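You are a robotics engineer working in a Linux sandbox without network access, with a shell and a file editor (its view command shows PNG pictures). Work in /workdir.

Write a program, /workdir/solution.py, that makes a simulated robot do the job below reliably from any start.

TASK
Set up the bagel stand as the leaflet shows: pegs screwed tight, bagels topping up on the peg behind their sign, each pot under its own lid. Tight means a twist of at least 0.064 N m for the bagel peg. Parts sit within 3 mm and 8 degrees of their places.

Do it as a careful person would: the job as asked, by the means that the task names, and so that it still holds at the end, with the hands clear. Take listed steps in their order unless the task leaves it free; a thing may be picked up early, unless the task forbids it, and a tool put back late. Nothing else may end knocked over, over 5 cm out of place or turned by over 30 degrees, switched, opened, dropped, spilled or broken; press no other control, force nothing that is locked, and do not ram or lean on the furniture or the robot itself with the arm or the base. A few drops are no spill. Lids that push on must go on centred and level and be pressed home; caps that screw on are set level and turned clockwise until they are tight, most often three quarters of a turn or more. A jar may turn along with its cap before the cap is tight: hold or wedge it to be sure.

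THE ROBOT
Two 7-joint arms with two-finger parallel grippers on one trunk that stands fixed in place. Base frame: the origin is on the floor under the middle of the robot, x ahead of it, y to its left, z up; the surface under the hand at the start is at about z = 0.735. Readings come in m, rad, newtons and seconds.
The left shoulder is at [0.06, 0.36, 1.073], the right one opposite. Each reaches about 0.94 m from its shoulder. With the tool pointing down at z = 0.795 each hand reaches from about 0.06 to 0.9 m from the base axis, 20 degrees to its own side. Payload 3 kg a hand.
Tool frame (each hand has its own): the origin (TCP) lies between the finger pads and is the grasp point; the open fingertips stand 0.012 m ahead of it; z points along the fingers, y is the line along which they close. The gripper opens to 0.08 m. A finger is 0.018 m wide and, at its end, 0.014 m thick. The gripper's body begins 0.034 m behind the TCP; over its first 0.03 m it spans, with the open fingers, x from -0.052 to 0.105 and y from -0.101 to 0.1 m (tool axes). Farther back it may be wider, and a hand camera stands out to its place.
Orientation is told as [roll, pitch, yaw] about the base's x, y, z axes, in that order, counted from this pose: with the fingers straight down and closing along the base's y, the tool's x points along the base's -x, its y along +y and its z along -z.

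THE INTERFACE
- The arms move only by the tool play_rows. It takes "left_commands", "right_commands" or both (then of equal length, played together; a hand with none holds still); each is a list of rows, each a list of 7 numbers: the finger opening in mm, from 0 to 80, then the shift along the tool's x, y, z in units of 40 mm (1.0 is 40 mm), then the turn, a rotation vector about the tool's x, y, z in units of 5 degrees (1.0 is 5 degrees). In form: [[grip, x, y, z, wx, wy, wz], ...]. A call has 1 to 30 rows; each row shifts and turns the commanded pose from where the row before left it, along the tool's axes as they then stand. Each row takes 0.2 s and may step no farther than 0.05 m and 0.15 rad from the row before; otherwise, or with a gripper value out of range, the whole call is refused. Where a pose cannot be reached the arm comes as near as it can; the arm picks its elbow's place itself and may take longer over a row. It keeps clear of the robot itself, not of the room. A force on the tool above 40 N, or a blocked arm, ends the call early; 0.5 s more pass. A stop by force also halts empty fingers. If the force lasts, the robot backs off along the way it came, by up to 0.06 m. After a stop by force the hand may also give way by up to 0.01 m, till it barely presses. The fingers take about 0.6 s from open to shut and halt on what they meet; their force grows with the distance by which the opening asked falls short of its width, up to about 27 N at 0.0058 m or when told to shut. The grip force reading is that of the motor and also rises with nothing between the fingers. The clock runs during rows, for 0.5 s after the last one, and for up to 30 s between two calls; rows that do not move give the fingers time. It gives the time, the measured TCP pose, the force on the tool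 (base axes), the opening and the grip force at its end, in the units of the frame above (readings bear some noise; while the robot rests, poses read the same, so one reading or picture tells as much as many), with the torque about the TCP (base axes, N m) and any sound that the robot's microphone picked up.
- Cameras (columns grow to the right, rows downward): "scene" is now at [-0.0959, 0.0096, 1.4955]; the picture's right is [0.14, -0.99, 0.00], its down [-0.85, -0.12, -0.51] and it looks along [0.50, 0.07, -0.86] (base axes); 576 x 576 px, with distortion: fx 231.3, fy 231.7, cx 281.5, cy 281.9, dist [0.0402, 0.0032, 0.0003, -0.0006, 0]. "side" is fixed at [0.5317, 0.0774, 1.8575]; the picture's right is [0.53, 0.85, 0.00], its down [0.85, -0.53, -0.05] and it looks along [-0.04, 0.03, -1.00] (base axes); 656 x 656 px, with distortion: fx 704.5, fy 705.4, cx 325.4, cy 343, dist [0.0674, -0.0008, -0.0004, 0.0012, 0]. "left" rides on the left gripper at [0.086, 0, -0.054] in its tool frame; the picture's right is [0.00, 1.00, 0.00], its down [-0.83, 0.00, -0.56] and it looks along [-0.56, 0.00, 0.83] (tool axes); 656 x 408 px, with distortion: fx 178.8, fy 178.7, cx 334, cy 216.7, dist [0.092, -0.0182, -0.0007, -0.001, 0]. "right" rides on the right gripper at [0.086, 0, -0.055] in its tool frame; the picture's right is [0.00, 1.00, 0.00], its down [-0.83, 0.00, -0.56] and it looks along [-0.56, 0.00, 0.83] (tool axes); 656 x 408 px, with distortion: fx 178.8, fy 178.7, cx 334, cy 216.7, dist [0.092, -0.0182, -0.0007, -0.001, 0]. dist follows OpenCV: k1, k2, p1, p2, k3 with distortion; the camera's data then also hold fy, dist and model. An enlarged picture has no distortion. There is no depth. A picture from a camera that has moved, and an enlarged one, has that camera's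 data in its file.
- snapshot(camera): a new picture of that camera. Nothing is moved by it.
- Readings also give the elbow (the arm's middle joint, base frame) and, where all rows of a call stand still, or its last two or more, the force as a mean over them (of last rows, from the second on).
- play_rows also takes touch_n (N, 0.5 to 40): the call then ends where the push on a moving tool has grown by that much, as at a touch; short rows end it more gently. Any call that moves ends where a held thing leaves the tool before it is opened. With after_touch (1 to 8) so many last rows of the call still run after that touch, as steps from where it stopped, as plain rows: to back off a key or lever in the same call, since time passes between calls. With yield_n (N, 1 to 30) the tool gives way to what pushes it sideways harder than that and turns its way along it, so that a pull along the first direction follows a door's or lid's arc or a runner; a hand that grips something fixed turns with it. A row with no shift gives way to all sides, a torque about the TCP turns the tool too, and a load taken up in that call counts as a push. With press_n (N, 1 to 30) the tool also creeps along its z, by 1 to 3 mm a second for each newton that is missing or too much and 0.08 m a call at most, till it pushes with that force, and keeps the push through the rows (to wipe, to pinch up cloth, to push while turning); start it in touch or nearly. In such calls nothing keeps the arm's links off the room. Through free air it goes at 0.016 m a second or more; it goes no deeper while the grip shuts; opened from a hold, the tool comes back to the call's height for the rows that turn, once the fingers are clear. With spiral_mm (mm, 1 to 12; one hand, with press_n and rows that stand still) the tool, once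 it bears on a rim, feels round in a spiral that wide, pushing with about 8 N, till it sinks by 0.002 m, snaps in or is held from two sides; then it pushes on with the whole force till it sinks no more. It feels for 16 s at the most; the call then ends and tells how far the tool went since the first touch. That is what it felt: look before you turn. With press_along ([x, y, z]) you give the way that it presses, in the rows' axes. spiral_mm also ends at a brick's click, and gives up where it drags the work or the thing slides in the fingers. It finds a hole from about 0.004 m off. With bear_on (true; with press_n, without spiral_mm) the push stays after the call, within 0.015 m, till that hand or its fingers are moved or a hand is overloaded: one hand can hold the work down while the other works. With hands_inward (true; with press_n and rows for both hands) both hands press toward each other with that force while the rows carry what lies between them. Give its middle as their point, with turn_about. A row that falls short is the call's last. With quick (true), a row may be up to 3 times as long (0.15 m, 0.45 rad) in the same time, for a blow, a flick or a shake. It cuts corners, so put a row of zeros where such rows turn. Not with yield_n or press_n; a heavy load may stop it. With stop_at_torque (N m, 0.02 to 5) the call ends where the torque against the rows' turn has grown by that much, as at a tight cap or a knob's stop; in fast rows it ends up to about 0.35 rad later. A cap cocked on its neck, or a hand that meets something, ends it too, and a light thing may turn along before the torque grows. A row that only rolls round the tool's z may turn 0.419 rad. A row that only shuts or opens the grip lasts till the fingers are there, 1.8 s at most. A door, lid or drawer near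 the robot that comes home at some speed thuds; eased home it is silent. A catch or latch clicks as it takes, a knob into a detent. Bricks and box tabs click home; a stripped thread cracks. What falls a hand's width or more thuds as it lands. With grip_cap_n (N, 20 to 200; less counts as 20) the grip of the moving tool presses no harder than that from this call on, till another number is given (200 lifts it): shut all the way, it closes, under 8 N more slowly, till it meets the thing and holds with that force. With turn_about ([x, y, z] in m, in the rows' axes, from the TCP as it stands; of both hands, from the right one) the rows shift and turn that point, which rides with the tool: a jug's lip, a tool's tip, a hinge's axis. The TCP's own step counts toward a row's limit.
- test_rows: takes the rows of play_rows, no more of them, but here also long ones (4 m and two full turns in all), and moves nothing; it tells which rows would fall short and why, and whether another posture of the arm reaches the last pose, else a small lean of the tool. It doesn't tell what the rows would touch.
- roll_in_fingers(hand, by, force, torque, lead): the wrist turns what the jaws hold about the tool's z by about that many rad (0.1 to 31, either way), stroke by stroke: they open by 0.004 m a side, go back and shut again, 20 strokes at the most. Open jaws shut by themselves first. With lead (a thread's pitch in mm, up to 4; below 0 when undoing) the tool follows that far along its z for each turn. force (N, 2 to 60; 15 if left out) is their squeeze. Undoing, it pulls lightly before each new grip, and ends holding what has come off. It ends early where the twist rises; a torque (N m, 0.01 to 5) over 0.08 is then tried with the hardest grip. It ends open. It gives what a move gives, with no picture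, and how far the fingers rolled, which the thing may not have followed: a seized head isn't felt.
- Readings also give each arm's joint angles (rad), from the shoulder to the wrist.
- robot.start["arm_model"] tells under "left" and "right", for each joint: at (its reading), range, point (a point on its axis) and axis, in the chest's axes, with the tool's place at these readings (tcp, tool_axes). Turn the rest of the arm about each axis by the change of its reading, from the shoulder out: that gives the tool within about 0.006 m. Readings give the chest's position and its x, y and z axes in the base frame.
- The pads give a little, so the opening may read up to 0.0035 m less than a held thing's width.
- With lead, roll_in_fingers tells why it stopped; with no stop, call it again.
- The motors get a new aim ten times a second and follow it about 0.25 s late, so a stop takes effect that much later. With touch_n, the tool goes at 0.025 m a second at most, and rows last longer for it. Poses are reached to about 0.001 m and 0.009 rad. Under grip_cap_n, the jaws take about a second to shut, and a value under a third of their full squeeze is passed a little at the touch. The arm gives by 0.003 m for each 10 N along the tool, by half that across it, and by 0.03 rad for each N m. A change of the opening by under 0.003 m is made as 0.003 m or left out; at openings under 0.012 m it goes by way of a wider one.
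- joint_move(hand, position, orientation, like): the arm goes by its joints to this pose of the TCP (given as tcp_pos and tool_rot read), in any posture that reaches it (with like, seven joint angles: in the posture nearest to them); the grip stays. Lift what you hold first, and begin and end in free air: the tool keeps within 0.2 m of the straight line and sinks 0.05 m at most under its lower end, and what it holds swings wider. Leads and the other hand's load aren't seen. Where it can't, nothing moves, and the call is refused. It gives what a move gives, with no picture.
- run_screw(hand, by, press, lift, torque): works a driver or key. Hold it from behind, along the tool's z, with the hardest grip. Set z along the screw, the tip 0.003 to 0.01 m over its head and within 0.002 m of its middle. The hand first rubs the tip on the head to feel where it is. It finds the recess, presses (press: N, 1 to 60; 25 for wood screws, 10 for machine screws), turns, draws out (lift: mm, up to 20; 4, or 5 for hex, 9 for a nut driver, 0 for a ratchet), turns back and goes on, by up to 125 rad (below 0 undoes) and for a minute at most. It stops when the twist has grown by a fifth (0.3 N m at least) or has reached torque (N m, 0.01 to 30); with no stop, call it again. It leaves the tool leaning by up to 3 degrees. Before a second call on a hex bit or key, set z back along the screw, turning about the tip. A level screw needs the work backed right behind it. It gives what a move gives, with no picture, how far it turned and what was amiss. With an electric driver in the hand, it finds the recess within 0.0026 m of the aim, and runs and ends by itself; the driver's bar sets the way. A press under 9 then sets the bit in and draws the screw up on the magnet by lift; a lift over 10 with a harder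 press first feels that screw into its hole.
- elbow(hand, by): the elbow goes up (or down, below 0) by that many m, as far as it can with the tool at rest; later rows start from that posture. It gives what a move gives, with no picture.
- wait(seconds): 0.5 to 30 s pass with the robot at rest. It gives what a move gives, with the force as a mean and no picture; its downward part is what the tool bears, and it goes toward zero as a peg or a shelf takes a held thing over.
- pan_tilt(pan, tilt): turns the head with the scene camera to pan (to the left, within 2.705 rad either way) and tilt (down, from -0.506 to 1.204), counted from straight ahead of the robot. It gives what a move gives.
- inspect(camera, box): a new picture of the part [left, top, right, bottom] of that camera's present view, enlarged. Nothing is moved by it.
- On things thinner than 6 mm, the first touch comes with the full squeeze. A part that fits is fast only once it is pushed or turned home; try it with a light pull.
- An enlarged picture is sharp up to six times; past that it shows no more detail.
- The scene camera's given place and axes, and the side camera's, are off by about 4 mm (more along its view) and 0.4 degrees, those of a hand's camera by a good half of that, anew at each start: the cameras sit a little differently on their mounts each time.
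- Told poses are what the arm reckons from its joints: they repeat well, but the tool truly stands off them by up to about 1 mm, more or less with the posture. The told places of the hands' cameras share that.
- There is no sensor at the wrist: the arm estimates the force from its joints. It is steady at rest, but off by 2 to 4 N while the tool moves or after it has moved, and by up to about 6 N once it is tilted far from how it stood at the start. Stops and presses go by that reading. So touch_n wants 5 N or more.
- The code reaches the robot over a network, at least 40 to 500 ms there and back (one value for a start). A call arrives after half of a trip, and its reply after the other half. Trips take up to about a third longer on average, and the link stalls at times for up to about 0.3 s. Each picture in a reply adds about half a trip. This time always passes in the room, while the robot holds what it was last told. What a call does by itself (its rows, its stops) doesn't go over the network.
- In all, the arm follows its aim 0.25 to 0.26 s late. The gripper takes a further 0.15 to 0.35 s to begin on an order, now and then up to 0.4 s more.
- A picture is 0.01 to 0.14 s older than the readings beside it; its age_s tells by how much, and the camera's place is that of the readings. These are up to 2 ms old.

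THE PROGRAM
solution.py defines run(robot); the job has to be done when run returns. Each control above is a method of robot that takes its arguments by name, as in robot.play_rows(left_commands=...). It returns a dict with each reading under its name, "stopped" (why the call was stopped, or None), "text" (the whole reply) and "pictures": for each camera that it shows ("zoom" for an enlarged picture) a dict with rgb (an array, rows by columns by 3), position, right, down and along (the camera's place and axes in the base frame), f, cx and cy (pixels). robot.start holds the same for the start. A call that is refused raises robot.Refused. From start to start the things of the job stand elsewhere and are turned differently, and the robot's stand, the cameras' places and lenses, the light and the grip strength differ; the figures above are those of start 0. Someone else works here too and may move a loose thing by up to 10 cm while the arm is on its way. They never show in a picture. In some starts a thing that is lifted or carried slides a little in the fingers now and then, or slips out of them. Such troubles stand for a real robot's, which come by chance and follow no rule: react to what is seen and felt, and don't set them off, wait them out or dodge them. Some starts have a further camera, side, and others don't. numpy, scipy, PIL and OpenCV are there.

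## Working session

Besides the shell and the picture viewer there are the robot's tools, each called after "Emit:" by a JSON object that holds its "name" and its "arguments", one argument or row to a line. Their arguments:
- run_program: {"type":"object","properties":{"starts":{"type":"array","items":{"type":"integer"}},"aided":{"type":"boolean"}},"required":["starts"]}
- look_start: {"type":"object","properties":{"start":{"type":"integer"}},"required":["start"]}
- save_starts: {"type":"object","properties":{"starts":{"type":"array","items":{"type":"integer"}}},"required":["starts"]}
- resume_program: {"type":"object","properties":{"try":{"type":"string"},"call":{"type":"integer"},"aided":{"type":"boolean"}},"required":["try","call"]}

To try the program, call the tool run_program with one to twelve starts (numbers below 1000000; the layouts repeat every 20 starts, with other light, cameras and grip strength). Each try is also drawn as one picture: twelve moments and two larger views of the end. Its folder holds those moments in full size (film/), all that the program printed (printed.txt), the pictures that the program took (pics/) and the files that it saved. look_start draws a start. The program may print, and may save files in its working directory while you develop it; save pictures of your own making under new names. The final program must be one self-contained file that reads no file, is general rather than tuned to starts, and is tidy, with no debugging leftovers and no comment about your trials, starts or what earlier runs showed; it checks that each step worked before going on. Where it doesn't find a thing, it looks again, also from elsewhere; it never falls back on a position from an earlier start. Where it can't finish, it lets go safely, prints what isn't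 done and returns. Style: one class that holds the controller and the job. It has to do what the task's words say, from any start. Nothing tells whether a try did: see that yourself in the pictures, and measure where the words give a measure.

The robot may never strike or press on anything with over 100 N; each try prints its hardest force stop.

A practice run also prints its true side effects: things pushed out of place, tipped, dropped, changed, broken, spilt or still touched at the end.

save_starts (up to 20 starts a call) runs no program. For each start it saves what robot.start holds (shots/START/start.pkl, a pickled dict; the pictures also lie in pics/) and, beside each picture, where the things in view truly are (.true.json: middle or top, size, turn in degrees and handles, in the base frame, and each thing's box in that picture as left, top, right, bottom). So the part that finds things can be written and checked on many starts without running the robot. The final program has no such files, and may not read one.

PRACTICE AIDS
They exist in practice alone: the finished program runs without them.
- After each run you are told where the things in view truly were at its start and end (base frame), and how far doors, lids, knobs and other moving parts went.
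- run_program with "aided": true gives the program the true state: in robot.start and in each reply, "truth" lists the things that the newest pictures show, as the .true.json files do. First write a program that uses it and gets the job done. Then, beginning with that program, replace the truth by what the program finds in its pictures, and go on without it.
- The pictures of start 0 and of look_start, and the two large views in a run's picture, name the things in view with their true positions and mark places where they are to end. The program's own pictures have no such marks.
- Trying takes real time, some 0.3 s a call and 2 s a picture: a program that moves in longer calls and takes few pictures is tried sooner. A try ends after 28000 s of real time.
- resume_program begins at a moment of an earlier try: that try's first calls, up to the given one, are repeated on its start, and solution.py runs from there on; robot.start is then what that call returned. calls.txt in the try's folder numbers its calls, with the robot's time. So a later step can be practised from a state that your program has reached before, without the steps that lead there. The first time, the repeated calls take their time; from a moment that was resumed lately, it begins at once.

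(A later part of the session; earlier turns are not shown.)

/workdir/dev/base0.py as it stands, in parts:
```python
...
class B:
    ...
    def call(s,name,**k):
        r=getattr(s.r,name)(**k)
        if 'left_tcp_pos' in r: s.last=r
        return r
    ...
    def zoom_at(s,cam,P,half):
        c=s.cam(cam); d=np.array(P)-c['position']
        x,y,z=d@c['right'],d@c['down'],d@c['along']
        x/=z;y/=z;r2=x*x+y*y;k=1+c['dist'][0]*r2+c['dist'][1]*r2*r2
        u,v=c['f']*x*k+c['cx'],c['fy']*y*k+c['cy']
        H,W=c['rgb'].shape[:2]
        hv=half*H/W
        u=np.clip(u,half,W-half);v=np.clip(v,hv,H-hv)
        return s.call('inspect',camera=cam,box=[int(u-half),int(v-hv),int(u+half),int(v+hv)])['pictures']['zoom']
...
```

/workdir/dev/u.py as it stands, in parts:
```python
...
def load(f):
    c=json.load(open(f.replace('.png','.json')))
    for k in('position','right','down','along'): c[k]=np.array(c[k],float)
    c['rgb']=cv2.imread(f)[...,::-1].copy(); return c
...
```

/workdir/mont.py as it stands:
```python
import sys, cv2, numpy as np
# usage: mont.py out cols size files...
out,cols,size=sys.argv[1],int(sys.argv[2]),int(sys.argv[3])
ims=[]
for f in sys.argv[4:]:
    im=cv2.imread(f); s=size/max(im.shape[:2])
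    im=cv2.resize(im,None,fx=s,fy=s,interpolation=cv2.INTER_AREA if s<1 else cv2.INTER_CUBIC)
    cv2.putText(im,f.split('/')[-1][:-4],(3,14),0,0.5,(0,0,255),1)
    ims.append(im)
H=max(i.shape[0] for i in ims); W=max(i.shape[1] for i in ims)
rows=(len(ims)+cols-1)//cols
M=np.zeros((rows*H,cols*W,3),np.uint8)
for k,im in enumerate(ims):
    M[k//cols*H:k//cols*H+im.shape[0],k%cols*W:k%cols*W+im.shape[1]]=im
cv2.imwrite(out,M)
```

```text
REL move 53.7 [ -0.   0. -14.] 0 -83.0 0.0475 27.1 None None
REL open 55.0 [ -0.   0. -15.] 0 -83.0 0.0583 0.0 None None

start 31: the program ran to its end; ended at 60 s after 38 calls; force stops 0; side effects: none; picture: runs/006_start31/film.png
truly, at the start (base frame, m): bagel board middle [0.699, 0.239, 0.751], turned 81.0 degrees; sesame bagel middle [0.626, 0.594, 0.752], turned -106.0 degrees; sesame bagel middle [0.566, 0.704, 0.752], turned -36.0 degrees; sesame bagel middle [0.685, 0.485, 0.752], turned 34.0 degrees; sesame sign middle [0.692, -0.053, 0.752], turned -65.0 degrees; poppy bagel middle [0.735, 0.654, 0.752], turned -81.0 degrees; poppy bagel middle [0.541, 0.619, 0.752], turned -11.0 degrees; poppy bagel middle [0.601, 0.51, 0.752], turned 59.0 degrees; poppy sign middle [0.687, -0.145, 0.752], turned -110.0 degrees; onion bagel middle [0.516, 0.535, 0.752], turned -56.0 degrees; onion bagel middle [0.65, 0.679, 0.752], turned 14.0 degrees; onion bagel middle [0.71, 0.57, 0.752], turned 84.0 degrees; onion sign middle [0.704, 0.027, 0.752], turned -105.0 degrees; blue spread pot middle [0.593, -0.085, 0.752], turned -76.0 degrees; blue pot lid middle [0.61, 0.0, 0.748], turned 64.0 degrees; green spread pot middle [0.519, 0.13, 0.752], turned 75.0 degrees
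truly, at the end (base frame, m): bagel board middle [0.699, 0.239, 0.751], turned 81.0 degrees; sesame bagel middle [0.626, 0.594, 0.752], turned -106.0 degrees; sesame bagel middle [0.566, 0.704, 0.752], turned -36.0 degrees; sesame bagel middle [0.685, 0.485, 0.752], turned 34.0 degrees; sesame sign middle [0.692, -0.053, 0.752], turned -65.0 degrees; poppy bagel middle [0.735, 0.654, 0.752], turned -81.0 degrees; poppy bagel middle [0.541, 0.619, 0.752], turned -11.0 degrees; poppy bagel middle [0.601, 0.51, 0.752], turned 59.0 degrees; poppy sign middle [0.687, -0.145, 0.752], turned -110.0 degrees; onion bagel middle [0.516, 0.535, 0.752], turned -56.0 degrees; onion bagel middle [0.65, 0.679, 0.752], turned 14.0 degrees; onion bagel middle [0.71, 0.57, 0.752], turned 84.0 degrees; onion sign middle [0.704, 0.027, 0.752], turned -105.0 degrees; blue spread pot middle [0.592, -0.086, 0.752], turned -77.0 degrees; blue pot lid middle [0.61, 0.0, 0.748], turned 64.0 degrees; green spread pot middle [0.519, 0.13, 0.752], turned 75.0 degrees
 None None
right t 38.1 err [ 0.  -0.5 -0.6] [-0.    0.11  0.11] F [-0.7, 1.0, -1.8] w 0.0468 36.7 q [0.368, 0.539, 0.106, 2.025, -0.098, 0.585, 0.539] []
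REL move 38.1 [  0.   1. -14.] 0 -77.0 0.0468 36.7 None None
right t 39.4 err [-0.5  0.2  0.6] [ 0.11 -0.17 -0.17] F [0.7, 0.5, -1.7] w 0.0468 37.1 q [0.356, 0.375, 0.124, 2.035, -0.068, 0.731, 0.525] []
REL move 39.4 [ -1.  -0. -15.] 0 -77.0 0.0468 37.1 None None
right t 41.4 err [-0.1 -0.5  0.2] [ 0.   -0.17  0.11] F [0.4, 0.3, -2.4] w 0.0468 37.1 q [0.625, 0.588, 0.175, 1.691, -0.131, 0.871, 0.853] []
REL move 41.4 [  0.   1. -14.] 0 -77.0 0.0468 37.1 None None
right t 43.3 err [-0.3  0.5 -0.2] [ 0.11  0.29 -0.11] F [-0.6, 0.4, -2.0] w 0.0468 37.1 q [0.354, 0.38, 0.126, 2.026, -0.065, 0.742, 0.52] []
REL move 43.3 [ -1.   1. -15.] 0 -77.0 0.0468 37.1 None None
right t 45.0 err [-0.2 -1.  -0.2] [-0.29 -0.11 -0.23] F [0.4, 0.4, -2.8] w 0.0468 37.0 q [0.391, 0.656, 0.08, 1.995, -0.117, 0.496, 0.56] []
REL move 45.0 [  0.   0. -15.] 0 -77.0 0.0468 37.0 None None
REL open 46.3 [  0.  -0. -15.] 0 -77.0 0.058 0.1 None None
right t 47.6 err [ 0.2 -0.4 -0.2] [0.11 0.   0.29] F [0.4, 0.8, 0.0] w 0.058 0.0 q [0.36, 0.454, 0.115, 2.037, -0.079, 0.654, 0.522] []
right t 49.2 err [-0.4  1.   0.4] [0.11 0.   0.  ] F [-1.5, 0.6, -0.1] w 0.058 0.1 q [0.386, 0.658, 0.086, 1.995, -0.108, 0.49, 0.55] []
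REL shut 51.2 [ -1.   0. -14.] 0 -77.0 0.0468 36.5 None None
right t 52.3 err [ 0.3 -0.4  0.3] [ 0.    0.23 -0.11] F [-0.2, 1.6, -0.8] w 0.0468 36.7 q [0.372, 0.536, 0.101, 2.025, -0.091, 0.586, 0.536] []
REL move 52.3 [ -1.   0. -14.] 0 -77.0 0.0468 36.7 None None
right t 53.5 err [-0.9  0.7 -0.4] [ 0.11 -0.11  0.  ] F [-1.5, 1.0, -1.6] w 0.0468 37.5 q [0.36, 0.377, 0.12, 2.037, -0.065, 0.73, 0.52] []
REL move 53.5 [ -1.   0. -14.] 0 -77.0 0.0468 37.5 None None
right t 55.4 err [ 0.1 -1.1  0.5] [ 0.11 -0.23  0.  ] F [-0.4, -1.0, -2.5] w 0.0468 36.8 q [0.627, 0.583, 0.171, 1.698, -0.126, 0.867, 0.852] []
REL move 55.4 [ -1.   0. -14.] 0 -77.0 0.0468 36.8 None None
right t 57.3 err [ 0.1 -0.2  0. ] [-0.    0.23  0.06] F [-0.3, 0.2, -1.0] w 0.0468 37.0 q [0.358, 0.38, 0.12, 2.028, -0.065, 0.74, 0.515] []
REL move 57.3 [ -1.   0. -14.] 0 -77.0 0.0468 37.0 None None
right t 58.8 err [ 0.3  0.3 -0.5] [-0.    0.11  0.06] F [0.0, -0.4, -0.3] w 0.0468 37.5 q [0.386, 0.658, 0.086, 1.993, -0.108, 0.496, 0.546] []
REL move 58.8 [ -0.   1. -13.] 0 -77.0 0.0468 37.5 None None
REL open 59.9 [ -1.   0. -15.] 0 -77.0 0.058 0.0 None None

start 32: the program ran to its end; ended at 53 s after 38 calls; force stops 0; side effects: none; picture: runs/006_start32/film.png
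truly, at the start (base frame, m): bagel board middle [0.575, 0.225, 0.751], turned -177.0 degrees; sesame bagel middle [0.533, 0.517, 0.752], turned -81.0 degrees; sesame bagel middle [0.433, 0.591, 0.752], turned -11.0 degrees; sesame bagel middle [0.633, 0.444, 0.752], turned 59.0 degrees; sesame sign middle [0.551, -0.085, 0.752], turned -91.0 degrees; poppy bagel middle [0.607, 0.618, 0.752], turned -56.0 degrees; poppy bagel middle [0.446, 0.504, 0.752], turned 14.0 degrees; poppy bagel middle [0.546, 0.43, 0.752], turned 84.0 degrees; poppy sign middle [0.459, -0.249, 0.752], turned -80.0 degrees; onion bagel middle [0.459, 0.417, 0.752], turned -31.0 degrees; onion bagel middle [0.52, 0.604, 0.752], turned 39.0 degrees; onion bagel middle [0.62, 0.531, 0.752], turned 109.0 degrees; onion sign middle [0.554, 0.027, 0.752], turned -131.0 degrees; blue spread pot middle [0.516, -0.161, 0.752], turned -70.0 degrees; blue pot lid middle [0.462, -0.087, 0.748], turned -88.0 degrees; green spread pot middle [0.49, -0.012, 0.752], turned -92.0 degrees
truly, at the end (base frame, m): bagel board middle [0.575, 0.225, 0.751], turned -177.0 degrees; sesame bagel middle [0.533, 0.517, 0.752], turned -81.0 degrees; sesame bagel middle [0.433, 0.591, 0.752], turned -11.0 degrees; sesame bagel middle [0.633, 0.444, 0.752], turned 59.0 degrees; sesame sign middle [0.551, -0.085, 0.752], turned -91.0 degrees; poppy bagel middle [0.607, 0.618, 0.752], turned -56.0 degrees; poppy bagel middle [0.446, 0.504, 0.752], turned 14.0 degrees; poppy bagel middle [0.546, 0.43, 0.752], turned 84.0 degrees; poppy sign middle [0.459, -0.249, 0.752], turned -80.0 degrees; onion bagel middle [0.459, 0.417, 0.752], turned -31.0 degrees; onion bagel middle [0.52, 0.604, 0.752], turned 39.0 degrees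; onion bagel middle [0.62, 0.531, 0.752], turned 109.0 degrees; onion sign middle [0.554, 0.027, 0.752], turned -131.0 degrees; blue spread pot middle [0.516, -0.161, 0.752], turned -70.0 degrees; blue pot lid middle [0.462, -0.087, 0.748], turned -88.0 degrees; green spread pot middle [0.49, -0.012, 0.752], turned -92.0 degrees
5 34.3 None None
right t 33.1 err [-0.3  0.1 -0.6] [ 0.    0.11 -0.11] F [-0.8, 1.4, -2.0] w 0.0475 34.2 q [0.276, 0.332, 0.122, 2.4, -0.098, 0.415, 0.483] []
REL move 33.1 [ -1.  -0. -14.] 0 -70.0 0.0475 34.2 None None
right t 34.3 err [-0.4  0.4  0.9] [ 0.    0.   -0.11] F [0.4, 0.0, -3.2] w 0.0475 34.1 q [0.255, 0.129, 0.155, 2.405, -0.033, 0.609, 0.438] []
REL move 34.3 [ -1.  -0. -15.] 0 -70.0 0.0475 34.1 None None
right t 36.0 err [-0.8  0.3 -0.4] [0.06 0.   0.29] F [0.4, 0.2, -1.0] w 0.0475 33.3 q [0.513, 0.314, 0.267, 2.149, -0.126, 0.695, 0.859] []
REL move 36.0 [ -1.  -0. -15.] 0 -70.0 0.0475 33.3 None None
right t 37.8 err [-0.1 -0.7  0. ] [-0.11 -0.11 -0.  ] F [0.2, 0.9, -0.8] w 0.0475 34.1 q [0.251, 0.131, 0.157, 2.407, -0.038, 0.606, 0.438] []
REL move 37.8 [ -1.  -0. -15.] 0 -70.0 0.0475 34.1 None None
right t 39.2 err [0.6 0.2 0.3] [ 0.   -0.11  0.  ] F [0.9, -0.1, -0.7] w 0.0475 33.8 q [0.298, 0.476, 0.091, 2.365, -0.143, 0.304, 0.517] []
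REL move 39.2 [ -1.  -0. -14.] 0 -70.0 0.0475 33.8 None None
REL open 40.4 [ -1.  -0. -15.] 0 -70.0 0.0575 0.0 None None
right t 41.5 err [-0.6 -0.7 -0.5] [ 0.29  0.29 -0.  ] F [-0.6, -0.1, -0.6] w 0.0575 0.0 q [0.246, 0.227, 0.155, 2.41, -0.056, 0.51, 0.449] []
right t 42.9 err [0.5 0.3 0.7] [ 0.   -0.11  0.  ] F [0.5, -0.6, 0.7] w 0.0575 0.1 q [0.298, 0.478, 0.091, 2.365, -0.145, 0.302, 0.517] []
REL shut 44.6 [ -0.  -0. -15.] 0 -70.0 0.0475 34.1 None None
right t 45.6 err [ 0.  -0.2 -0.2] [-0.11  0.    0.  ] F [0.5, 0.3, -2.6] w 0.0475 34.3 q [0.271, 0.33, 0.127, 2.402, -0.106, 0.414, 0.487] []
REL move 45.6 [  0.   0. -15.] 0 -70.0 0.0475 34.3 None None
right t 46.8 err [-0.5  0.2  0. ] [ 0.   -0.11  0.  ] F [1.2, -0.1, -2.7] w 0.0475 33.9 q [0.25, 0.131, 0.161, 2.407, -0.038, 0.606, 0.44] []
REL move 46.8 [ -0.  -0. -15.] 0 -70.0 0.0475 33.9 None None
right t 48.5 err [0.5 0.3 1.3] [0.11 0.   0.  ] F [-0.3, -0.8, -0.7] w 0.0475 34.2 q [0.506, 0.314, 0.272, 2.143, -0.127, 0.7, 0.864] []
REL move 48.5 [ -1.  -0. -15.] 0 -70.0 0.0475 34.2 None None
right t 50.3 err [ 0.  -1.  -1.2] [ 0.11  0.11 -0.  ] F [-1.0, 1.2, -1.8] w 0.0475 34.0 q [0.243, 0.134, 0.164, 2.405, -0.033, 0.604, 0.433] []
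REL move 50.3 [  0.   0. -15.] 0 -70.0 0.0475 34.0 None None
right t 51.7 err [0.8 0.1 0.6] [0.11 0.   0.  ] F [-0.2, 0.8, 0.1] w 0.0475 33.8 q [0.291, 0.476, 0.098, 2.365, -0.141, 0.305, 0.513] []
REL move 51.7 [ -1.  -0. -15.] 0 -70.0 0.0475 33.8 None None
REL open 52.7 [ -1.   0. -15.] 0 -70.0 0.0575 0.0 None None
```

```bash
cd /workdir; for s in 25 26 28 29; do echo == $s; grep REL runs/006_start$s/printed.txt | awk '{ $NF=""; print}' | cut -c5-60 | head -9; done; ls runs/006_start29; ls -la --time-style=full-iso runs/006_start*/printed.txt | awk '{print $7,$9}' | cut -c1-8,19-; P=runs/006_start29/pics; python3 mont.py v/a.png 3 600 $(ls $P/*zoom.png) $(ls $P/*right.png | sed -n 2p)
```

```text
== 25
over 13.1 [ -0. 0. -178.] 0 -83.0 0.08 0.0 None 
shut 17.1 [ -0. -1. -14.] 0 -83.0 0.0473 37.1 None 
move 18.1 [ 0. -1. -13.] 0 -83.0 0.0473 37.3 None 
move 19.2 [ 0. -1. -13.] 0 -83.0 0.0473 37.1 None 
move 21.0 [ 1. -1. -14.] 0 -83.0 0.0473 36.7 None 
move 22.7 [ 1. -1. -14.] 0 -83.0 0.0473 37.0 None 
move 24.2 [ 1. -1. -14.] 0 -83.0 0.0473 37.6 None 
open 25.4 [ 1. -1. -15.] 0 -83.0 0.0582 0.0 None 
shut 29.6 [ 1. -1. -14.] 0 -83.0 0.0473 37.2 None 
== 26
over 20.9 [ 1. 0. -179.] 0 -114.0 0.0799 0.0 None 
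shut 26.3 [-38. 45. -14.] 0 -110.0 0.0 24.8 None 
move 27.6 [-38. 44. -68.] 0 -110.0 0.0 24.9 None 
move 28.9 [ -38. 45. -148.] 0 -110.0 0.0 25.1 None 
move 31.0 [ 12. -155. -148.] 0 -110.0 0.0 24.6 None 
move 33.1 [ -38. 46. -147.] 0 -110.0 0.0 25.2 None 
move 34.8 [-39. 45. -16.] 0 -110.0 0.0 25.3 None 
open 36.4 [-39. 45. -16.] 0 -110.0 0.0576 0.1 None 
shut 41.6 [ -0. -0. -14.] 0 -108.0 0.0475 31.7 None 
== 28
over 15.3 [ -0. 0. -178.] 0 -85.0 0.08 0.1 None 
shut 20.1 [ 34. 44. -14.] 0 -83.0 0.0 20.3 None 
move 21.3 [ 35. 44. -68.] 0 -83.0 0.0 20.1 None 
move 22.6 [ 34. 44. -149.] 0 -83.0 0.0 20.3 None 
move 24.8 [ 85. -157. -149.] 0 -83.0 0.0 20.3 None 
move 26.7 [ 34. 45. -148.] 0 -83.0 0.0 20.0 None 
move 28.2 [ 34. 45. -14.] 0 -83.0 0.0 21.0 None 
open 29.7 [ 34. 45. -14.] 0 -83.0 0.0583 0.1 None 
shut 34.5 [ 6. 0. -14.] 0 -88.0 0.0477 28.6 None 
== 29
over 15.8 [ -0. -0. -178.] 0 -76.0 0.08 0.0 None 
shut 20.7 [ 24. 24. -28.] 7 -51.0 0.0 18.9 None 
move 21.6 [ 25. 24. -67.] 0 -51.0 0.0 18.9 None 
move 22.9 [ 25. 24. -149.] 0 -51.0 0.0 19.0 None 
move 24.9 [ 75. -176. -148.] 0 -51.0 0.0 18.9 None 
move 27.6 [ 25. 23. -146.] 0 -51.0 0.0 19.0 None 
move 29.3 [ 24. 29. -30.] 0 -51.0 0.0097 0.1 stopped in 
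lost 31.0 [ 26. 25. -29.] 2 -51.0 0.0 0.6 None 
calls.txt
film
film.png
pics
printed.txt
solution.py
start.pkl
02:58:09 runs/006_start20/printed.txt
02:57:12 runs/006_start21/printed.txt
02:58:05 runs/006_start22/printed.txt
02:57:38 runs/006_start23/printed.txt
02:57:00 runs/006_start24/printed.txt
02:56:54 runs/006_start25/printed.txt
02:58:19 runs/006_start26/printed.txt
02:57:26 runs/006_start28/printed.txt
02:56:55 runs/006_start29/printed.txt
02:56:58 runs/006_start30/printed.txt
02:57:41 runs/006_start31/printed.txt
02:58:05 runs/006_start32/printed.txt
```

View /workdir/v/a.png

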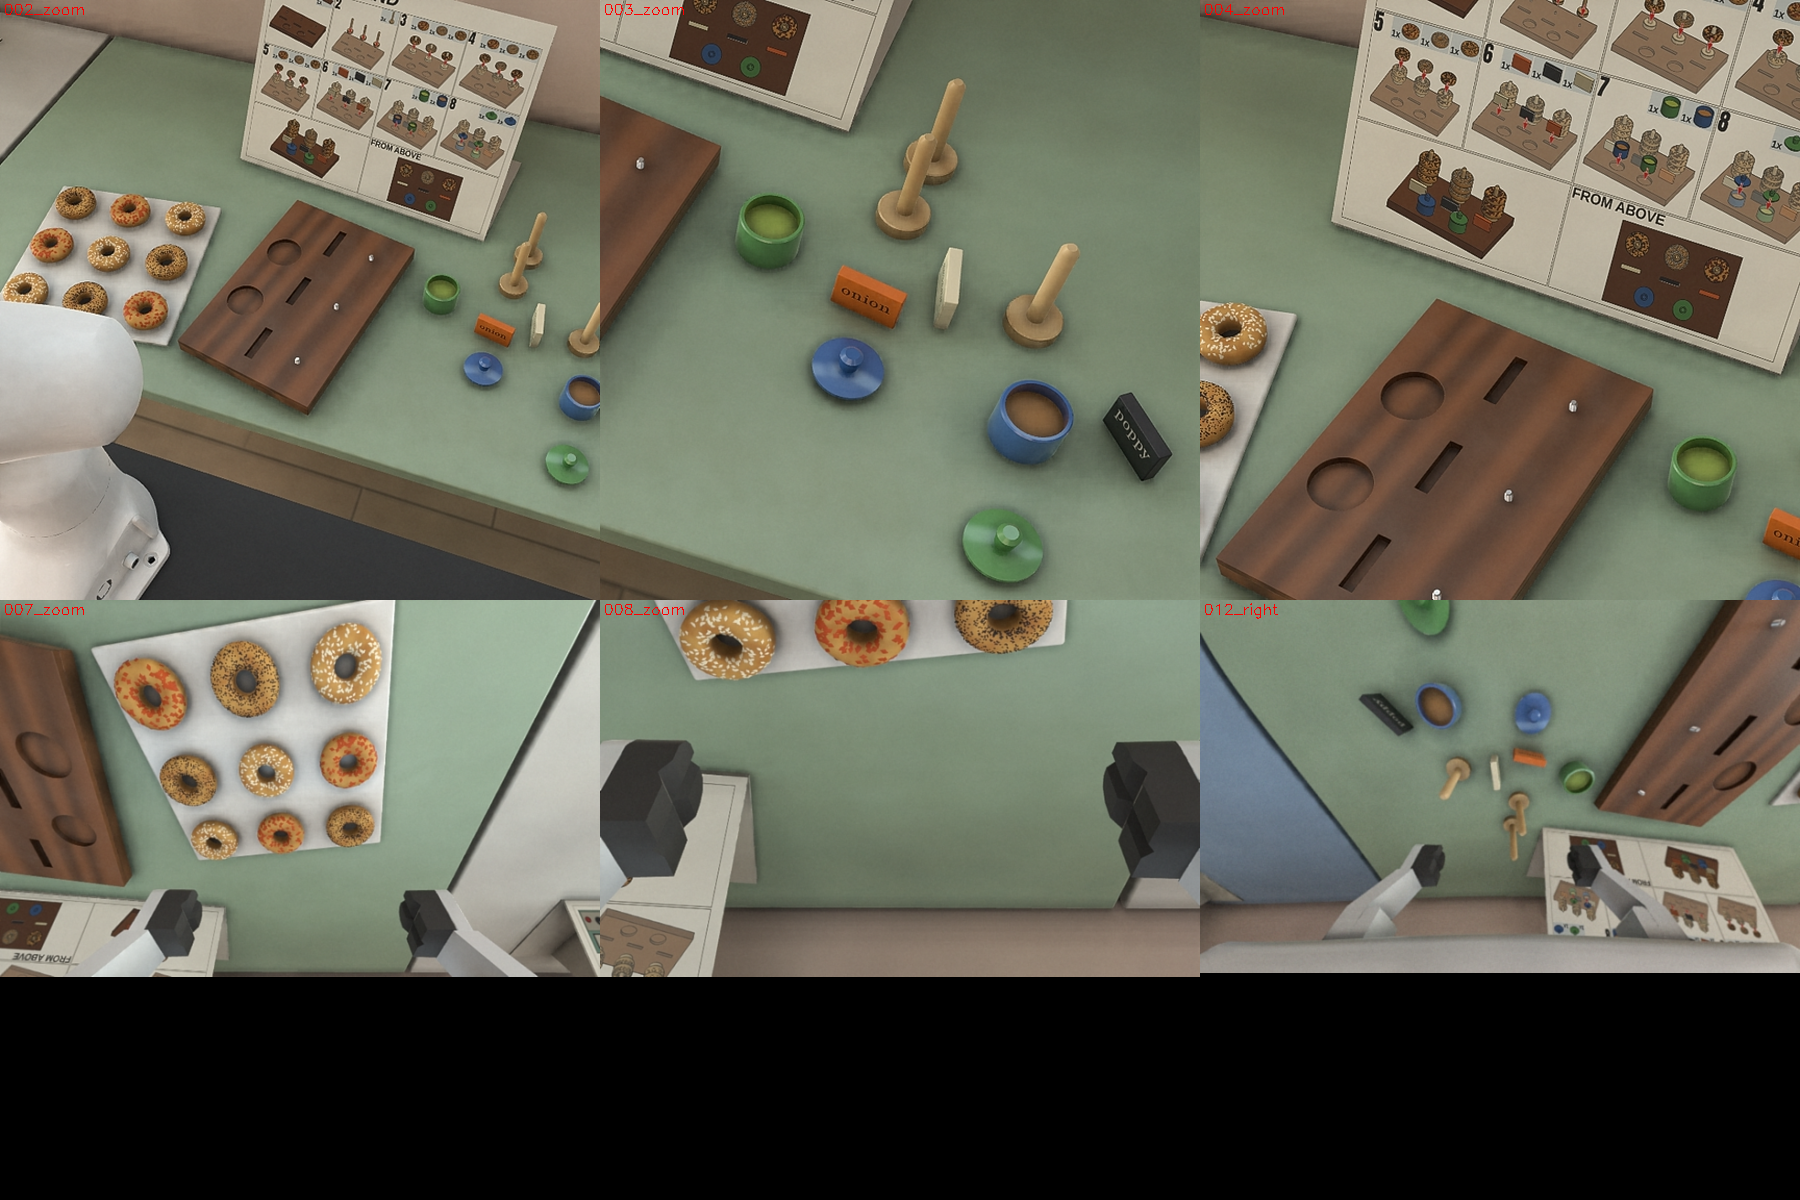

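```bash
cd /workdir
cat > dev/geo.py <<'E'
"""Sets up the bagel stand: pegs, bagels, signs, pots and lids, in the leaflet's order."""
from types import SimpleNamespace as Record

import cv2
import numpy as np
from scipy.spatial import ConvexHull
from scipy.spatial.transform import Rotation

MM = 0.001
DEG = np.pi / 180
UP = np.array([0.0, 0.0, 1.0])
DOWN = np.diag([-1.0, 1.0, -1.0])  # the tool's axes at zero roll, pitch and yaw
TABLE = 0.735


# ---------------------------------------------------------------- poses

def spin(vector):
    return Rotation.from_rotvec(vector).as_matrix()


def spin_of(matrix):
    return Rotation.from_matrix(matrix).as_rotvec()


def frame(turn=np.eye(3), origin=(0, 0, 0)):
    pose = np.eye(4)
    pose[:3, :3], pose[:3, 3] = turn, origin
    return pose


def inverse(pose):
    return frame(pose[:3, :3].T, -pose[:3, :3].T @ pose[:3, 3])


def apply(pose, points):
    return np.asarray(points) @ pose[:3, :3].T + pose[:3, 3]


def shifted(pose, by):
    return frame(pose[:3, :3], pose[:3, 3] + by)


def upright(origin, yaw=0.0):
    return frame(spin(yaw * UP), origin)


def tool_pose(origin, yaw, tilt=0.0):
    """Fingers down, closing along a level line; a tilt above zero lifts the camera's side."""
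    return frame(spin(yaw * UP) @ DOWN @ spin([0, tilt, 0]), origin)


def yaw_of(pose):
    return np.arctan2(-pose[0, 1], pose[1, 1])


def wrap(angle):
    return (angle + np.pi) % (2 * np.pi) - np.pi


def length(vectors):
    return np.linalg.norm(vectors, axis=-1)


def unit(vectors):
    return vectors / np.maximum(length(vectors), 1e-12)[..., None]


# ---------------------------------------------------------------- shapes of the things

def make_shape(profile, colours, core=None, grain=3.0):
    """A body whose profile (mm) is swept round the z axis, or round a flat rectangle of half sides core."""
    points, paints = [np.array(profile[0], float)], []
    for index, (a, b) in enumerate(zip(profile, profile[1:])):
        count = int(np.ceil(length(np.subtract(b, a)) / grain))
        points += list(np.linspace(a, b, count + 1)[1:])
        paints += [colours.get(index, 0)] * count
    radius, height = np.array(points).T
    if core is None:
        angle = np.arange(48) * np.pi / 24
        outline = radius[:, None, None] * np.stack([np.cos(angle), np.sin(angle)], -1)
    else:
        corners = np.array([[1, -1], [1, 1], [-1, 1], [-1, -1], [1, -1]], float)
        sides = 2 * (np.array(core) + radius.max())
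        ring = np.vstack([np.linspace(corners[i], corners[i + 1], int(sides[(i + 1) % 2] / grain) + 1,
                                      endpoint=False) for i in range(4)])
        outline = (radius[:, None, None] + core) * ring
    rings = np.dstack([outline, np.broadcast_to(height[:, None], outline.shape[:2])]) * MM
    ahead = np.roll(rings, -1, 1)
    areas = np.cross(ahead[1:] - rings[:-1], rings[1:] - ahead[:-1]) / 2
    number = np.arange(areas[..., 0].size).reshape(areas.shape[:2])
    starts = np.vstack([rings[1:-1].reshape(-1, 3), rings[:-1].reshape(-1, 3)])
    ends = np.vstack([ahead[1:-1].reshape(-1, 3), rings[1:].reshape(-1, 3)])
    pairs = np.vstack([np.stack([number[:-1], number[1:]], -1).reshape(-1, 2),
                       np.stack([np.roll(number, 1, 1), number], -1).reshape(-1, 2)])
    normals = unit(areas.reshape(-1, 3))
    raster = np.zeros((int(height.max() * 4) + 80, int(radius.max() * 4) + 40), np.uint8)
    cv2.fillPoly(raster, [np.round(np.array(profile) * 4 + [0, 40]).astype(np.int32)], 1)
    field = cv2.distanceTransform(1 - raster, cv2.DIST_L2, 5) - cv2.distanceTransform(raster, cv2.DIST_L2, 5)
    vertices = rings.reshape(-1, 3)
    spread = np.unique(np.round(vertices / (max(grain, 4) * MM)), axis=0, return_index=True)[1]
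    return Record(core=core, height=height.max() * MM, field=field * MM / 4,
                  cloud=vertices[spread], hull=vertices[ConvexHull(vertices).vertices],
                  faces=(rings[:-1] + rings[1:] + ahead[:-1] + ahead[1:]).reshape(-1, 3) / 4,
                  areas=areas.reshape(-1, 3), paints=np.repeat(paints, rings.shape[1]),
                  edges=(starts + ends) / 2, runs=unit(ends - starts), pairs=pairs,
                  sharp=(normals[pairs[:, 0]] * normals[pairs[:, 1]]).sum(1) < 0.3)


def distance_to(thing, points):
    """Signed distance from points to a thing's surface; true up to 10 mm."""
    shape, local = thing.shape, apply(inverse(thing.pose), points) / MM
    if shape.core is None:
        radius = np.hypot(local[..., 0], local[..., 1])
    else:
        radius = (np.abs(local[..., :2]) - shape.core).max(-1)
    rows = np.clip(local[..., 2] * 4 + 40.5, 0, shape.field.shape[0] - 1).astype(int)
    columns = np.clip(radius * 4 + 0.5, 0, shape.field.shape[1] - 1).astype(int)
    return shape.field[rows, columns]


def make_slab(half_x, half_y, height, bevel, grain):
    r = half_y
    profile = [(0, 0), (r - bevel, 0), (r, bevel), (r, height - bevel), (r - bevel, height), (0, height)]
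    return make_shape(profile, {}, (half_x - half_y, 0), grain)


SHAPES = {
    "peg": make_shape([(0, 0), (20, 0), (20, 11.5), (18.5, 13), (6.5, 13), (6.5, 91.5), (3.5, 96), (0, 96)], {}),
    "bagel": make_shape([(20 + 10 * np.sin(a), 10 - 10 * np.cos(a)) for a in np.arange(26) * np.pi / 12], {}),
    "sign": make_slab(25, 5, 34, 0.5, 2),
    "pot": make_shape([(0, 0), (22.5, 0), (24, 1.5), (24, 33), (23, 34), (20.5, 34), (20.5, 22), (0, 22)],
                      {5: 2, 6: 1}),
    "lid": make_shape([(0, 0), (18, 0), (20, 4), (20, 6), (25, 6), (25, 9), (15, 11.5), (6.5, 12), (7.5, 24),
                       (5, 27), (0, 27)], {}),
    "board": make_slab(150, 100, 24, 0.5, 6),
}
E
cat > dev/vis.py <<'E'

STUDS = np.array([[-100, 57, 24], [0, 57, 24], [100, 57, 24]]) * MM
SLOTS = np.array([[-100, -5, 24], [0, -5, 24], [100, -5, 24]]) * MM
WELLS = np.array([[-50, -60, 24], [50, -60, 24]]) * MM


def make_rims():
    """Points on the rims of the board's slots and wells, and the way that each rim runs (anticlockwise)."""
    corners = np.array([[1, -1, 0], [1, 1, 0], [-1, 1, 0], [-1, -1, 0], [1, -1, 0]]) * [25.75, 5.75, 0] * MM
    slot = np.vstack([np.linspace(a, b, 24 if i % 2 else 12)[2:-2] for i, (a, b) in enumerate(zip(corners, corners[1:]))])
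    slot_runs = np.vstack([[unit(b - a)] * (20 if i % 2 else 8) for i, (a, b) in enumerate(zip(corners, corners[1:]))])
    angle = np.arange(48) * np.pi / 24
    well = np.stack([np.cos(angle), np.sin(angle), 0 * angle], -1)
    return (np.vstack([c + slot for c in SLOTS] + [c + 24.8 * MM * well for c in WELLS]),
            np.vstack([slot_runs] * 3 + [np.cross(UP, well)] * 2))


RIMS, RIM_RUNS = make_rims()


def hand_pieces(opening):
    """The hand as convex pieces in the tool's frame: the fingers first, then the body."""
    def piece(*layers):
        corners = np.array([(x, y, -h) for h, xs, ys in layers for x in xs for y in ys]) * MM
        return Record(corners=corners, planes=np.unique(ConvexHull(corners).equations.round(6), axis=0))

    pieces = []
    for side in (-1, 1):
        def span(inner, outer):
            return side * (opening / MM / 2 + inner), side * (opening / MM / 2 + outer)
        pieces += [piece((-12, (-7, 7), span(0, 14.5)), (-9, (-9, 9), span(0, 14.5)), (6.5, (-9, 9), span(0, 14.5))),
                   piece((6.5, (-9, 9), span(7, 15)), (24, (-10.5, 10.5), span(16, 27))),
                   piece((23, (-10.5, 10.5), span(10, 27)), (35, (-10.5, 10.5), span(10, 27)))]
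    return pieces + [
        piece((34, (-14, 14), (-96, 96)), (48, (-20, 20), (-102, 102)), (100, (-24, 24), (-102, 102))),
        piece((44, (-53, -27), (-21, 21)), (85, (-53, -27), (-21, 21))),
        piece((52, (97,), (-15, 15)), (62, (75,), (-15, 15)), (72, (111,), (-15, 15)), (86, (92,), (-15, 15))),
        piece((70, (82,), (-8, 8)), (81, (87,), (-8, 8)), (90, (28,), (-8, 8)), (101, (32,), (-8, 8))),
        piece((95, (-33, 33), (-33, 33)), (108, (-48, 48), (-90, 90)), (145, (-48, 48), (-90, 90)),
              (290, (-50, 50), (-50, 50)))]


def distance_to_pieces(pieces, points):
    """A lower bound of the distance from points to the nearest of some convex pieces."""
    return np.min([(points @ p.planes[:, :3].T + p.planes[:, 3]).max(-1) for p in pieces], axis=0)


# ---------------------------------------------------------------- pictures

def project(view, points):
    local = apply(inverse(view.pose), points)
    return view.centre + view.focal * local[..., :2] / np.maximum(local[..., 2:], 0.005)


def on_level(view, pixels, height):
    rays = np.concatenate([(pixels - view.centre) / view.focal, np.ones_like(pixels[..., :1])], -1) @ view.pose[:3, :3].T
    return view.pose[:3, 3] + rays * (height - view.pose[2, 3]) / np.minimum(rays[..., 2:], -1e-3)


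def in_picture(view, pixels, margin=0):
    return ((pixels >= margin) & (pixels <= np.array(view.image.shape[1::-1]) - 1 - margin)).all(-1)


def sample(image, pixels):
    grid = np.asarray(pixels, np.float32).reshape(-1, pixels.shape[-2], 2)
    values = cv2.remap(image, grid, None, cv2.INTER_LINEAR, borderMode=cv2.BORDER_CONSTANT)
    return values.reshape(pixels.shape[:-1] + image.shape[2:])


def hidden(view, points, thing, others):
    """Which points the thing itself, other things or the fingers hide from the camera."""
    steps = np.arange(2, 150, 2.0)[:, None] * MM
    rays = points[:, None] + steps * unit(view.pose[:3, 3] - points)[:, None]
    blocked = (distance_to(thing, rays) < -0.6 * MM).any(1)
    for other in others:
        if other is not thing:
            blocked |= (distance_to(other, rays) < (-0.6 if other.kind == "board" else 1.2) * MM).any(1)
    if view.fingers:
        blocked |= (distance_to_pieces(view.fingers, apply(inverse(view.tool), rays)) < 1.2 * MM).any(1)
    return blocked


def visible_edges(view, thing, others):
    """Points on a thing's outline and creases (own frame), their directions, and which are dark on their left."""
    shape = thing.shape
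    eye = apply(inverse(thing.pose), view.pose[:3, 3])
    facing = (((eye - shape.faces) * shape.areas).sum(1) > 0)[shape.pairs]
    chosen = (facing[:, 0] != facing[:, 1]) | (facing.all(1) & shape.sharp)
    points, runs, rim = shape.edges[chosen], shape.runs[chosen], np.zeros(chosen.sum(), bool)
    if thing.kind == "board":
        points, runs, rim = np.vstack([points, RIMS]), np.vstack([runs, RIM_RUNS]), np.r_[rim, [True] * len(RIMS)]
    placed = apply(thing.pose, points)
    seen = in_picture(view, project(view, placed), 4)
    seen[seen] = ~hidden(view, placed[seen], thing, others)
    return points[seen], runs[seen], rim[seen]


def edge_offsets(view, points, runs, rim, reach):
    """How far off each point the picture's edge lies (m, across the sight), and how that varies with the point."""
    eye = view.pose[:3, 3]
    pixels = project(view, points)
    along = unit(project(view, points + 0.1 * MM * runs) - pixels)
    across = np.stack([-along[:, 1], along[:, 0]], -1)
    slope = np.stack([((project(view, points + 0.1 * MM * axis) - pixels) * across).sum(1) for axis in np.eye(3)], -1)
    scale = np.maximum(length(slope) / (0.1 * MM), 1.0)
    width = np.maximum(reach * scale, 2.0)
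    count = int(min(np.ceil(1.5 * width.max()), 60)) + 1
    steps = np.arange(-count, count + 1.0)
    line = pixels[:, None] + steps[:, None] * across[:, None]
    profile = sum(sample(view.image, line + k * along[:, None]) for k in (-1.5, 0, 1.5)) / 3
    change = profile[:, 2:] - profile[:, :-2]
    strength = np.where(rim[:, None], np.maximum(change.sum(-1), 0) / 3 ** 0.5, length(change))
    strength *= in_picture(view, line[:, 1:-1], 3)
    before, here, after = strength[:, :-2], strength[:, 1:-1], strength[:, 2:]
    merit = np.sqrt(here) * ((here > before) & (here >= after)) * np.exp(-0.5 * (steps[2:-2] / width[:, None]) ** 2)
    best = (np.arange(len(points)), merit.argmax(1))
    bend = np.minimum(before[best] - 2 * here[best] + after[best], -1e-6)
    offset = steps[2:-2][best[1]] + np.clip((before[best] - after[best]) / (2 * bend), -0.5, 0.5)
    trust = np.clip(here[best] / 0.12 - 0.2, 0, 1) * (merit[best] > 0)
    return offset / scale, unit(slope), trust, scale


def fit_edges(views, thing, others, shift, turn, reach=4 * MM, near=None, mount=None):
    """Moves a thing till its edges lie on those in the pictures; returns the share of them that do.

    shift and turn are the doubts about its pose along and about the base's axes. Edges close to the point
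    near count most. With mount, the doubts about the camera's place on the hand, that is corrected too.
    """
    doubts = np.r_[shift, turn, mount if mount is not None else []] + 1e-7
    moved, share = np.zeros(len(doubts)), 0.0
    for stage, span in enumerate(np.r_[np.geomspace(reach, 0.5 * MM, 7), 0.5 * MM]):
        middle = apply(thing.pose, thing.shape.height / 2 * UP)
        if stage % 3 == 0:
            edges = [visible_edges(view, thing, others) for view in views]
        slopes, offsets, weights, grains = [], [], [], []
        for view, (points, runs, rim) in zip(views, edges):
            if not len(points):
                continue
            points, runs = apply(thing.pose, points), runs @ thing.pose[:3, :3].T
            offset, normal, trust, scale = edge_offsets(view, points, runs, rim, span)
            slope = [normal, np.cross(points - middle, normal)]
            if mount is not None:
                slope += [-normal @ view.tool[:3, :3], -np.cross(points - view.pose[:3, 3], normal) @ view.tool[:3, :3]]
            grain = 0.15 * MM + 0.5 / scale
            closeness = 1.0 if near is None else 1 / (1 + (length(points - near) / 0.06) ** 2)
            slopes.append(np.hstack(slope))
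            offsets.append(offset)
            weights.append(trust * closeness / (4 * grain ** 2))
            grains.append(grain)
        if sum(map(len, offsets)) < 12:
            return 0.0
        slopes, offsets, weights, grains = map(np.concatenate, (slopes, offsets, weights, grains))
        step = np.zeros(len(doubts))
        for _ in range(6):
            robust = weights / (1 + ((offsets - slopes @ step) / (grains + span / 3)) ** 2) ** 2
            step = np.linalg.solve(slopes.T * robust @ slopes + np.diag(doubts ** -2),
                                   slopes.T * robust @ offsets - moved / doubts ** 2)
        moved += step
        thing.pose = frame(spin(step[3:6]), middle + step[:3]) @ shifted(thing.pose, -middle)
        if mount is not None:
            for view in views:
                local = inverse(view.tool) @ view.pose
                view.pose = view.tool @ frame(spin(step[9:]) @ local[:3, :3], local[:3, 3] + step[6:9])
        share = np.mean((np.abs(offsets - slopes @ step) < 1.5 * grains) & (weights > 0))
    return share
E
cat > dev/t.py <<'E'
import sys, json, pickle, glob, re
sys.path.insert(0,'/workdir/dev')
exec(open('/workdir/dev/geo.py').read()); exec(open('/workdir/dev/vis.py').read())
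def mkview(f,tool=None,opening=None):
    c=json.load(open(f.replace('.png','.json')))
    rgb=cv2.imread(f)[...,::-1].copy()
    if 'dist' in c:
        K=np.array([[c['f'],0,c['cx']],[0,c['fy'],c['cy']],[0,0,1]]); K2=K.copy(); K2[1,1]=c['f']
        rgb=cv2.undistort(rgb,K,np.array(c['dist'],float),None,K2)
    Rm=Rotation.from_matrix(np.array([c['right'],c['down'],c['along']]).T).as_matrix()
    v=Record(rgb=rgb,image=np.log(cv2.GaussianBlur(rgb.astype(np.float32),(0,0),0.8)+12),pose=frame(Rm,c['position']),focal=c['f'],centre=np.array([c['cx'],c['cy']]),fingers=None,tool=None)
    if tool is not None: v.tool=tool; v.fingers=hand_pieces(opening)[:7]
    return v
def mount_of(run,hand):
    c=json.load(open(f'{run}/pics/000_{hand}.json')); return c
def thing(kind,pose): return Record(kind=kind,shape=SHAPES[kind],pose=pose)
def draw(v,things,others=(),scale=1):
    im=cv2.resize(v.rgb,None,fx=scale,fy=scale,interpolation=cv2.INTER_CUBIC)
    for t in things:
        p,r,rim=visible_edges(v,t,others)
        for u in project(v,apply(t.pose,p)):
            cv2.circle(im,tuple(np.round(((u+0.5)*scale-0.5)*8).astype(int)),6,(255,0,255),-1,cv2.LINE_AA,3)
    return im
def save(f,im): cv2.imwrite(f,np.ascontiguousarray(im[...,::-1]))
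NOM=frame(Rotation.from_matrix(np.array([[0,1,0],[-0.8263,0,-0.5633],[-0.5633,0,0.8263]]).T).as_matrix(),[0.0857,0,-0.0546])
def handview(f,opening):
    v=mkview(f); v.tool=v.pose@inverse(NOM); v.fingers=hand_pieces(opening)[:7]; return v
E
cat > /tmp/a.py <<'E'
exec(open('/workdir/dev/t.py').read())
import time
P='runs/004_start7/pics/'
vs=[handview(P+f+'_zoom.png',0.08) for f in('003','006','008')]
b=thing('board',upright([0.505,0.17,0.735],69*DEG))
t=time.time()
print(fit_edges(vs,b,[],[.01,.01,0],[0,0,.05],5*MM,mount=[.003]*3+[.005]*3),time.time()-t)
print(b.pose[:3,3],yaw_of(b.pose)/DEG); L=inverse(vs[0].tool)@vs[0].pose; print((L[:3,3]-NOM[:3,3])/MM,spin_of(L[:3,:3]@NOM[:3,:3].T)/DEG)
for v in vs:
    p,r,rim=visible_edges(v,b,[])
    off,n,tr,sc=edge_offsets(v,apply(b.pose,p),r@b.pose[:3,:3].T,rim,0.5*MM)
    nl=n@b.pose[:3,:3]
    groups={}
    for i in range(len(p)):
        x,y,z=p[i]/MM
        if rim[i]:
            key=('well' if y<-20 else 'slot',int(np.round(np.arctan2(r[i][1],r[i][0])/(np.pi/2)))%4)
        else: key=('out',round(z,1),int(np.round(np.arctan2(r[i][1],r[i][0])/(np.pi/2)))%4)
        groups.setdefault(key,[]).append((off[i]/MM,tr[i]))
    print({k:(round(float(np.median(np.array(g)[:,0])),2),round(float(np.mean(np.array(g)[:,1])),1),len(g)) for k,g in groups.items()})
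ims=[draw(v,[b]) for v in vs]
for f,kind,w,h in(('019','peg',0.0125,0.077),('037','pot',0.0475,0.027),('054','lid',0.0144,0.0235),('072','sign',0.0494,0.030)):
    v=handview(P+f+'_zoom.png',w)
    t=thing(kind,upright(v.tool[:3,3]-h*UP,yaw_of(v.tool)+np.pi/2))
    s=fit_edges([v],t,[],[.004]*3,[.05,.05,.05 if kind=='sign' else 0],4*MM)
    L=inverse(v.tool)@t.pose
    print(kind,s,L[:3,3]/MM,L[:3,2],)
    ims.append(draw(v,[t]))
ims+= [ims[0]*0]*2
save('v/a.png',np.vstack([np.hstack(ims[i:i+3]) for i in(0,3,6)]))
E
python3 /tmp/a.py
```

```text
0.9929266136162688 0.1739804744720459
[0.50495086 0.17016979 0.735     ] 69.39628220239845
[0.74768006 1.62193414 1.90429099] [-0.03231775  0.0024096  -0.01428767]
{('out', np.float64(23.5), 2): (-0.33, 0.9, 20), ('out', np.float64(23.5), 3): (0.01, 1.0, 23), ('out', np.float64(24.0), 1): (0.02, 0.9, 32), ('out', np.float64(24.0), 0): (0.03, 1.0, 51), ('out', np.float64(23.8), 0): (-0.24, 1.0, 1), ('slot', 1): (-0.08, 1.0, 24), ('slot', 2): (0.04, 1.0, 60), ('slot', 3): (0.01, 1.0, 24), ('slot', 0): (-0.03, 1.0, 60), ('well', 1): (-0.15, 1.0, 22), ('well', 2): (0.09, 1.0, 26), ('well', 3): (-0.12, 1.0, 24), ('well', 0): (-0.29, 1.0, 24)}
{('out', np.float64(23.5), 2): (-0.26, 1.0, 37), ('out', np.float64(23.5), 0): (-0.01, 1.0, 48), ('out', np.float64(24.0), 3): (0.13, 0.9, 34), ('out', np.float64(23.8), 0): (0.31, 1.0, 2), ('slot', 1): (-0.02, 1.0, 16), ('slot', 2): (0.03, 1.0, 51), ('slot', 3): (-0.12, 1.0, 24), ('slot', 0): (0.03, 1.0, 53), ('well', 1): (0.0, 1.0, 22), ('well', 2): (0.07, 1.0, 26), ('well', 3): (-0.1, 1.0, 24), ('well', 0): (-0.22, 1.0, 24)}
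{('out', np.float64(23.5), 1): (0.41, 1.0, 19), ('out', np.float64(23.5), 2): (0.45, 1.0, 51), ('out', np.float64(23.5), 0): (0.28, 1.0, 26), ('out', np.float64(24.0), 3): (0.55, 1.0, 34), ('out', np.float64(23.8), 0): (-0.11, 1.0, 2), ('slot', 1): (-0.07, 1.0, 24), ('slot', 2): (0.0, 1.0, 60), ('slot', 3): (-0.03, 1.0, 24), ('slot', 0): (-0.0, 1.0, 60), ('well', 1): (-0.08, 1.0, 16), ('well', 2): (-0.0, 1.0, 26), ('well', 3): (-0.13, 1.0, 24), ('well', 0): (-0.02, 1.0, 13)}
peg 1.0 [-1.92152005  1.23527025 78.73577712] [ 0.026298    0.00494522 -0.99964192]
pot 0.9230769230769231 [-4.06313532  1.64935423 28.27316947] [ 1.81390350e-02 -7.76740594e-04 -9.99835172e-01]
lid 0.978494623655914 [-2.15047503  1.57627079 25.74496298] [ 0.00181978  0.0012236  -0.9999976 ]
sign 1.0 [-4.40548354  1.73376761 31.84659122] [-0.02332587  0.00995633 -0.99967834]
```

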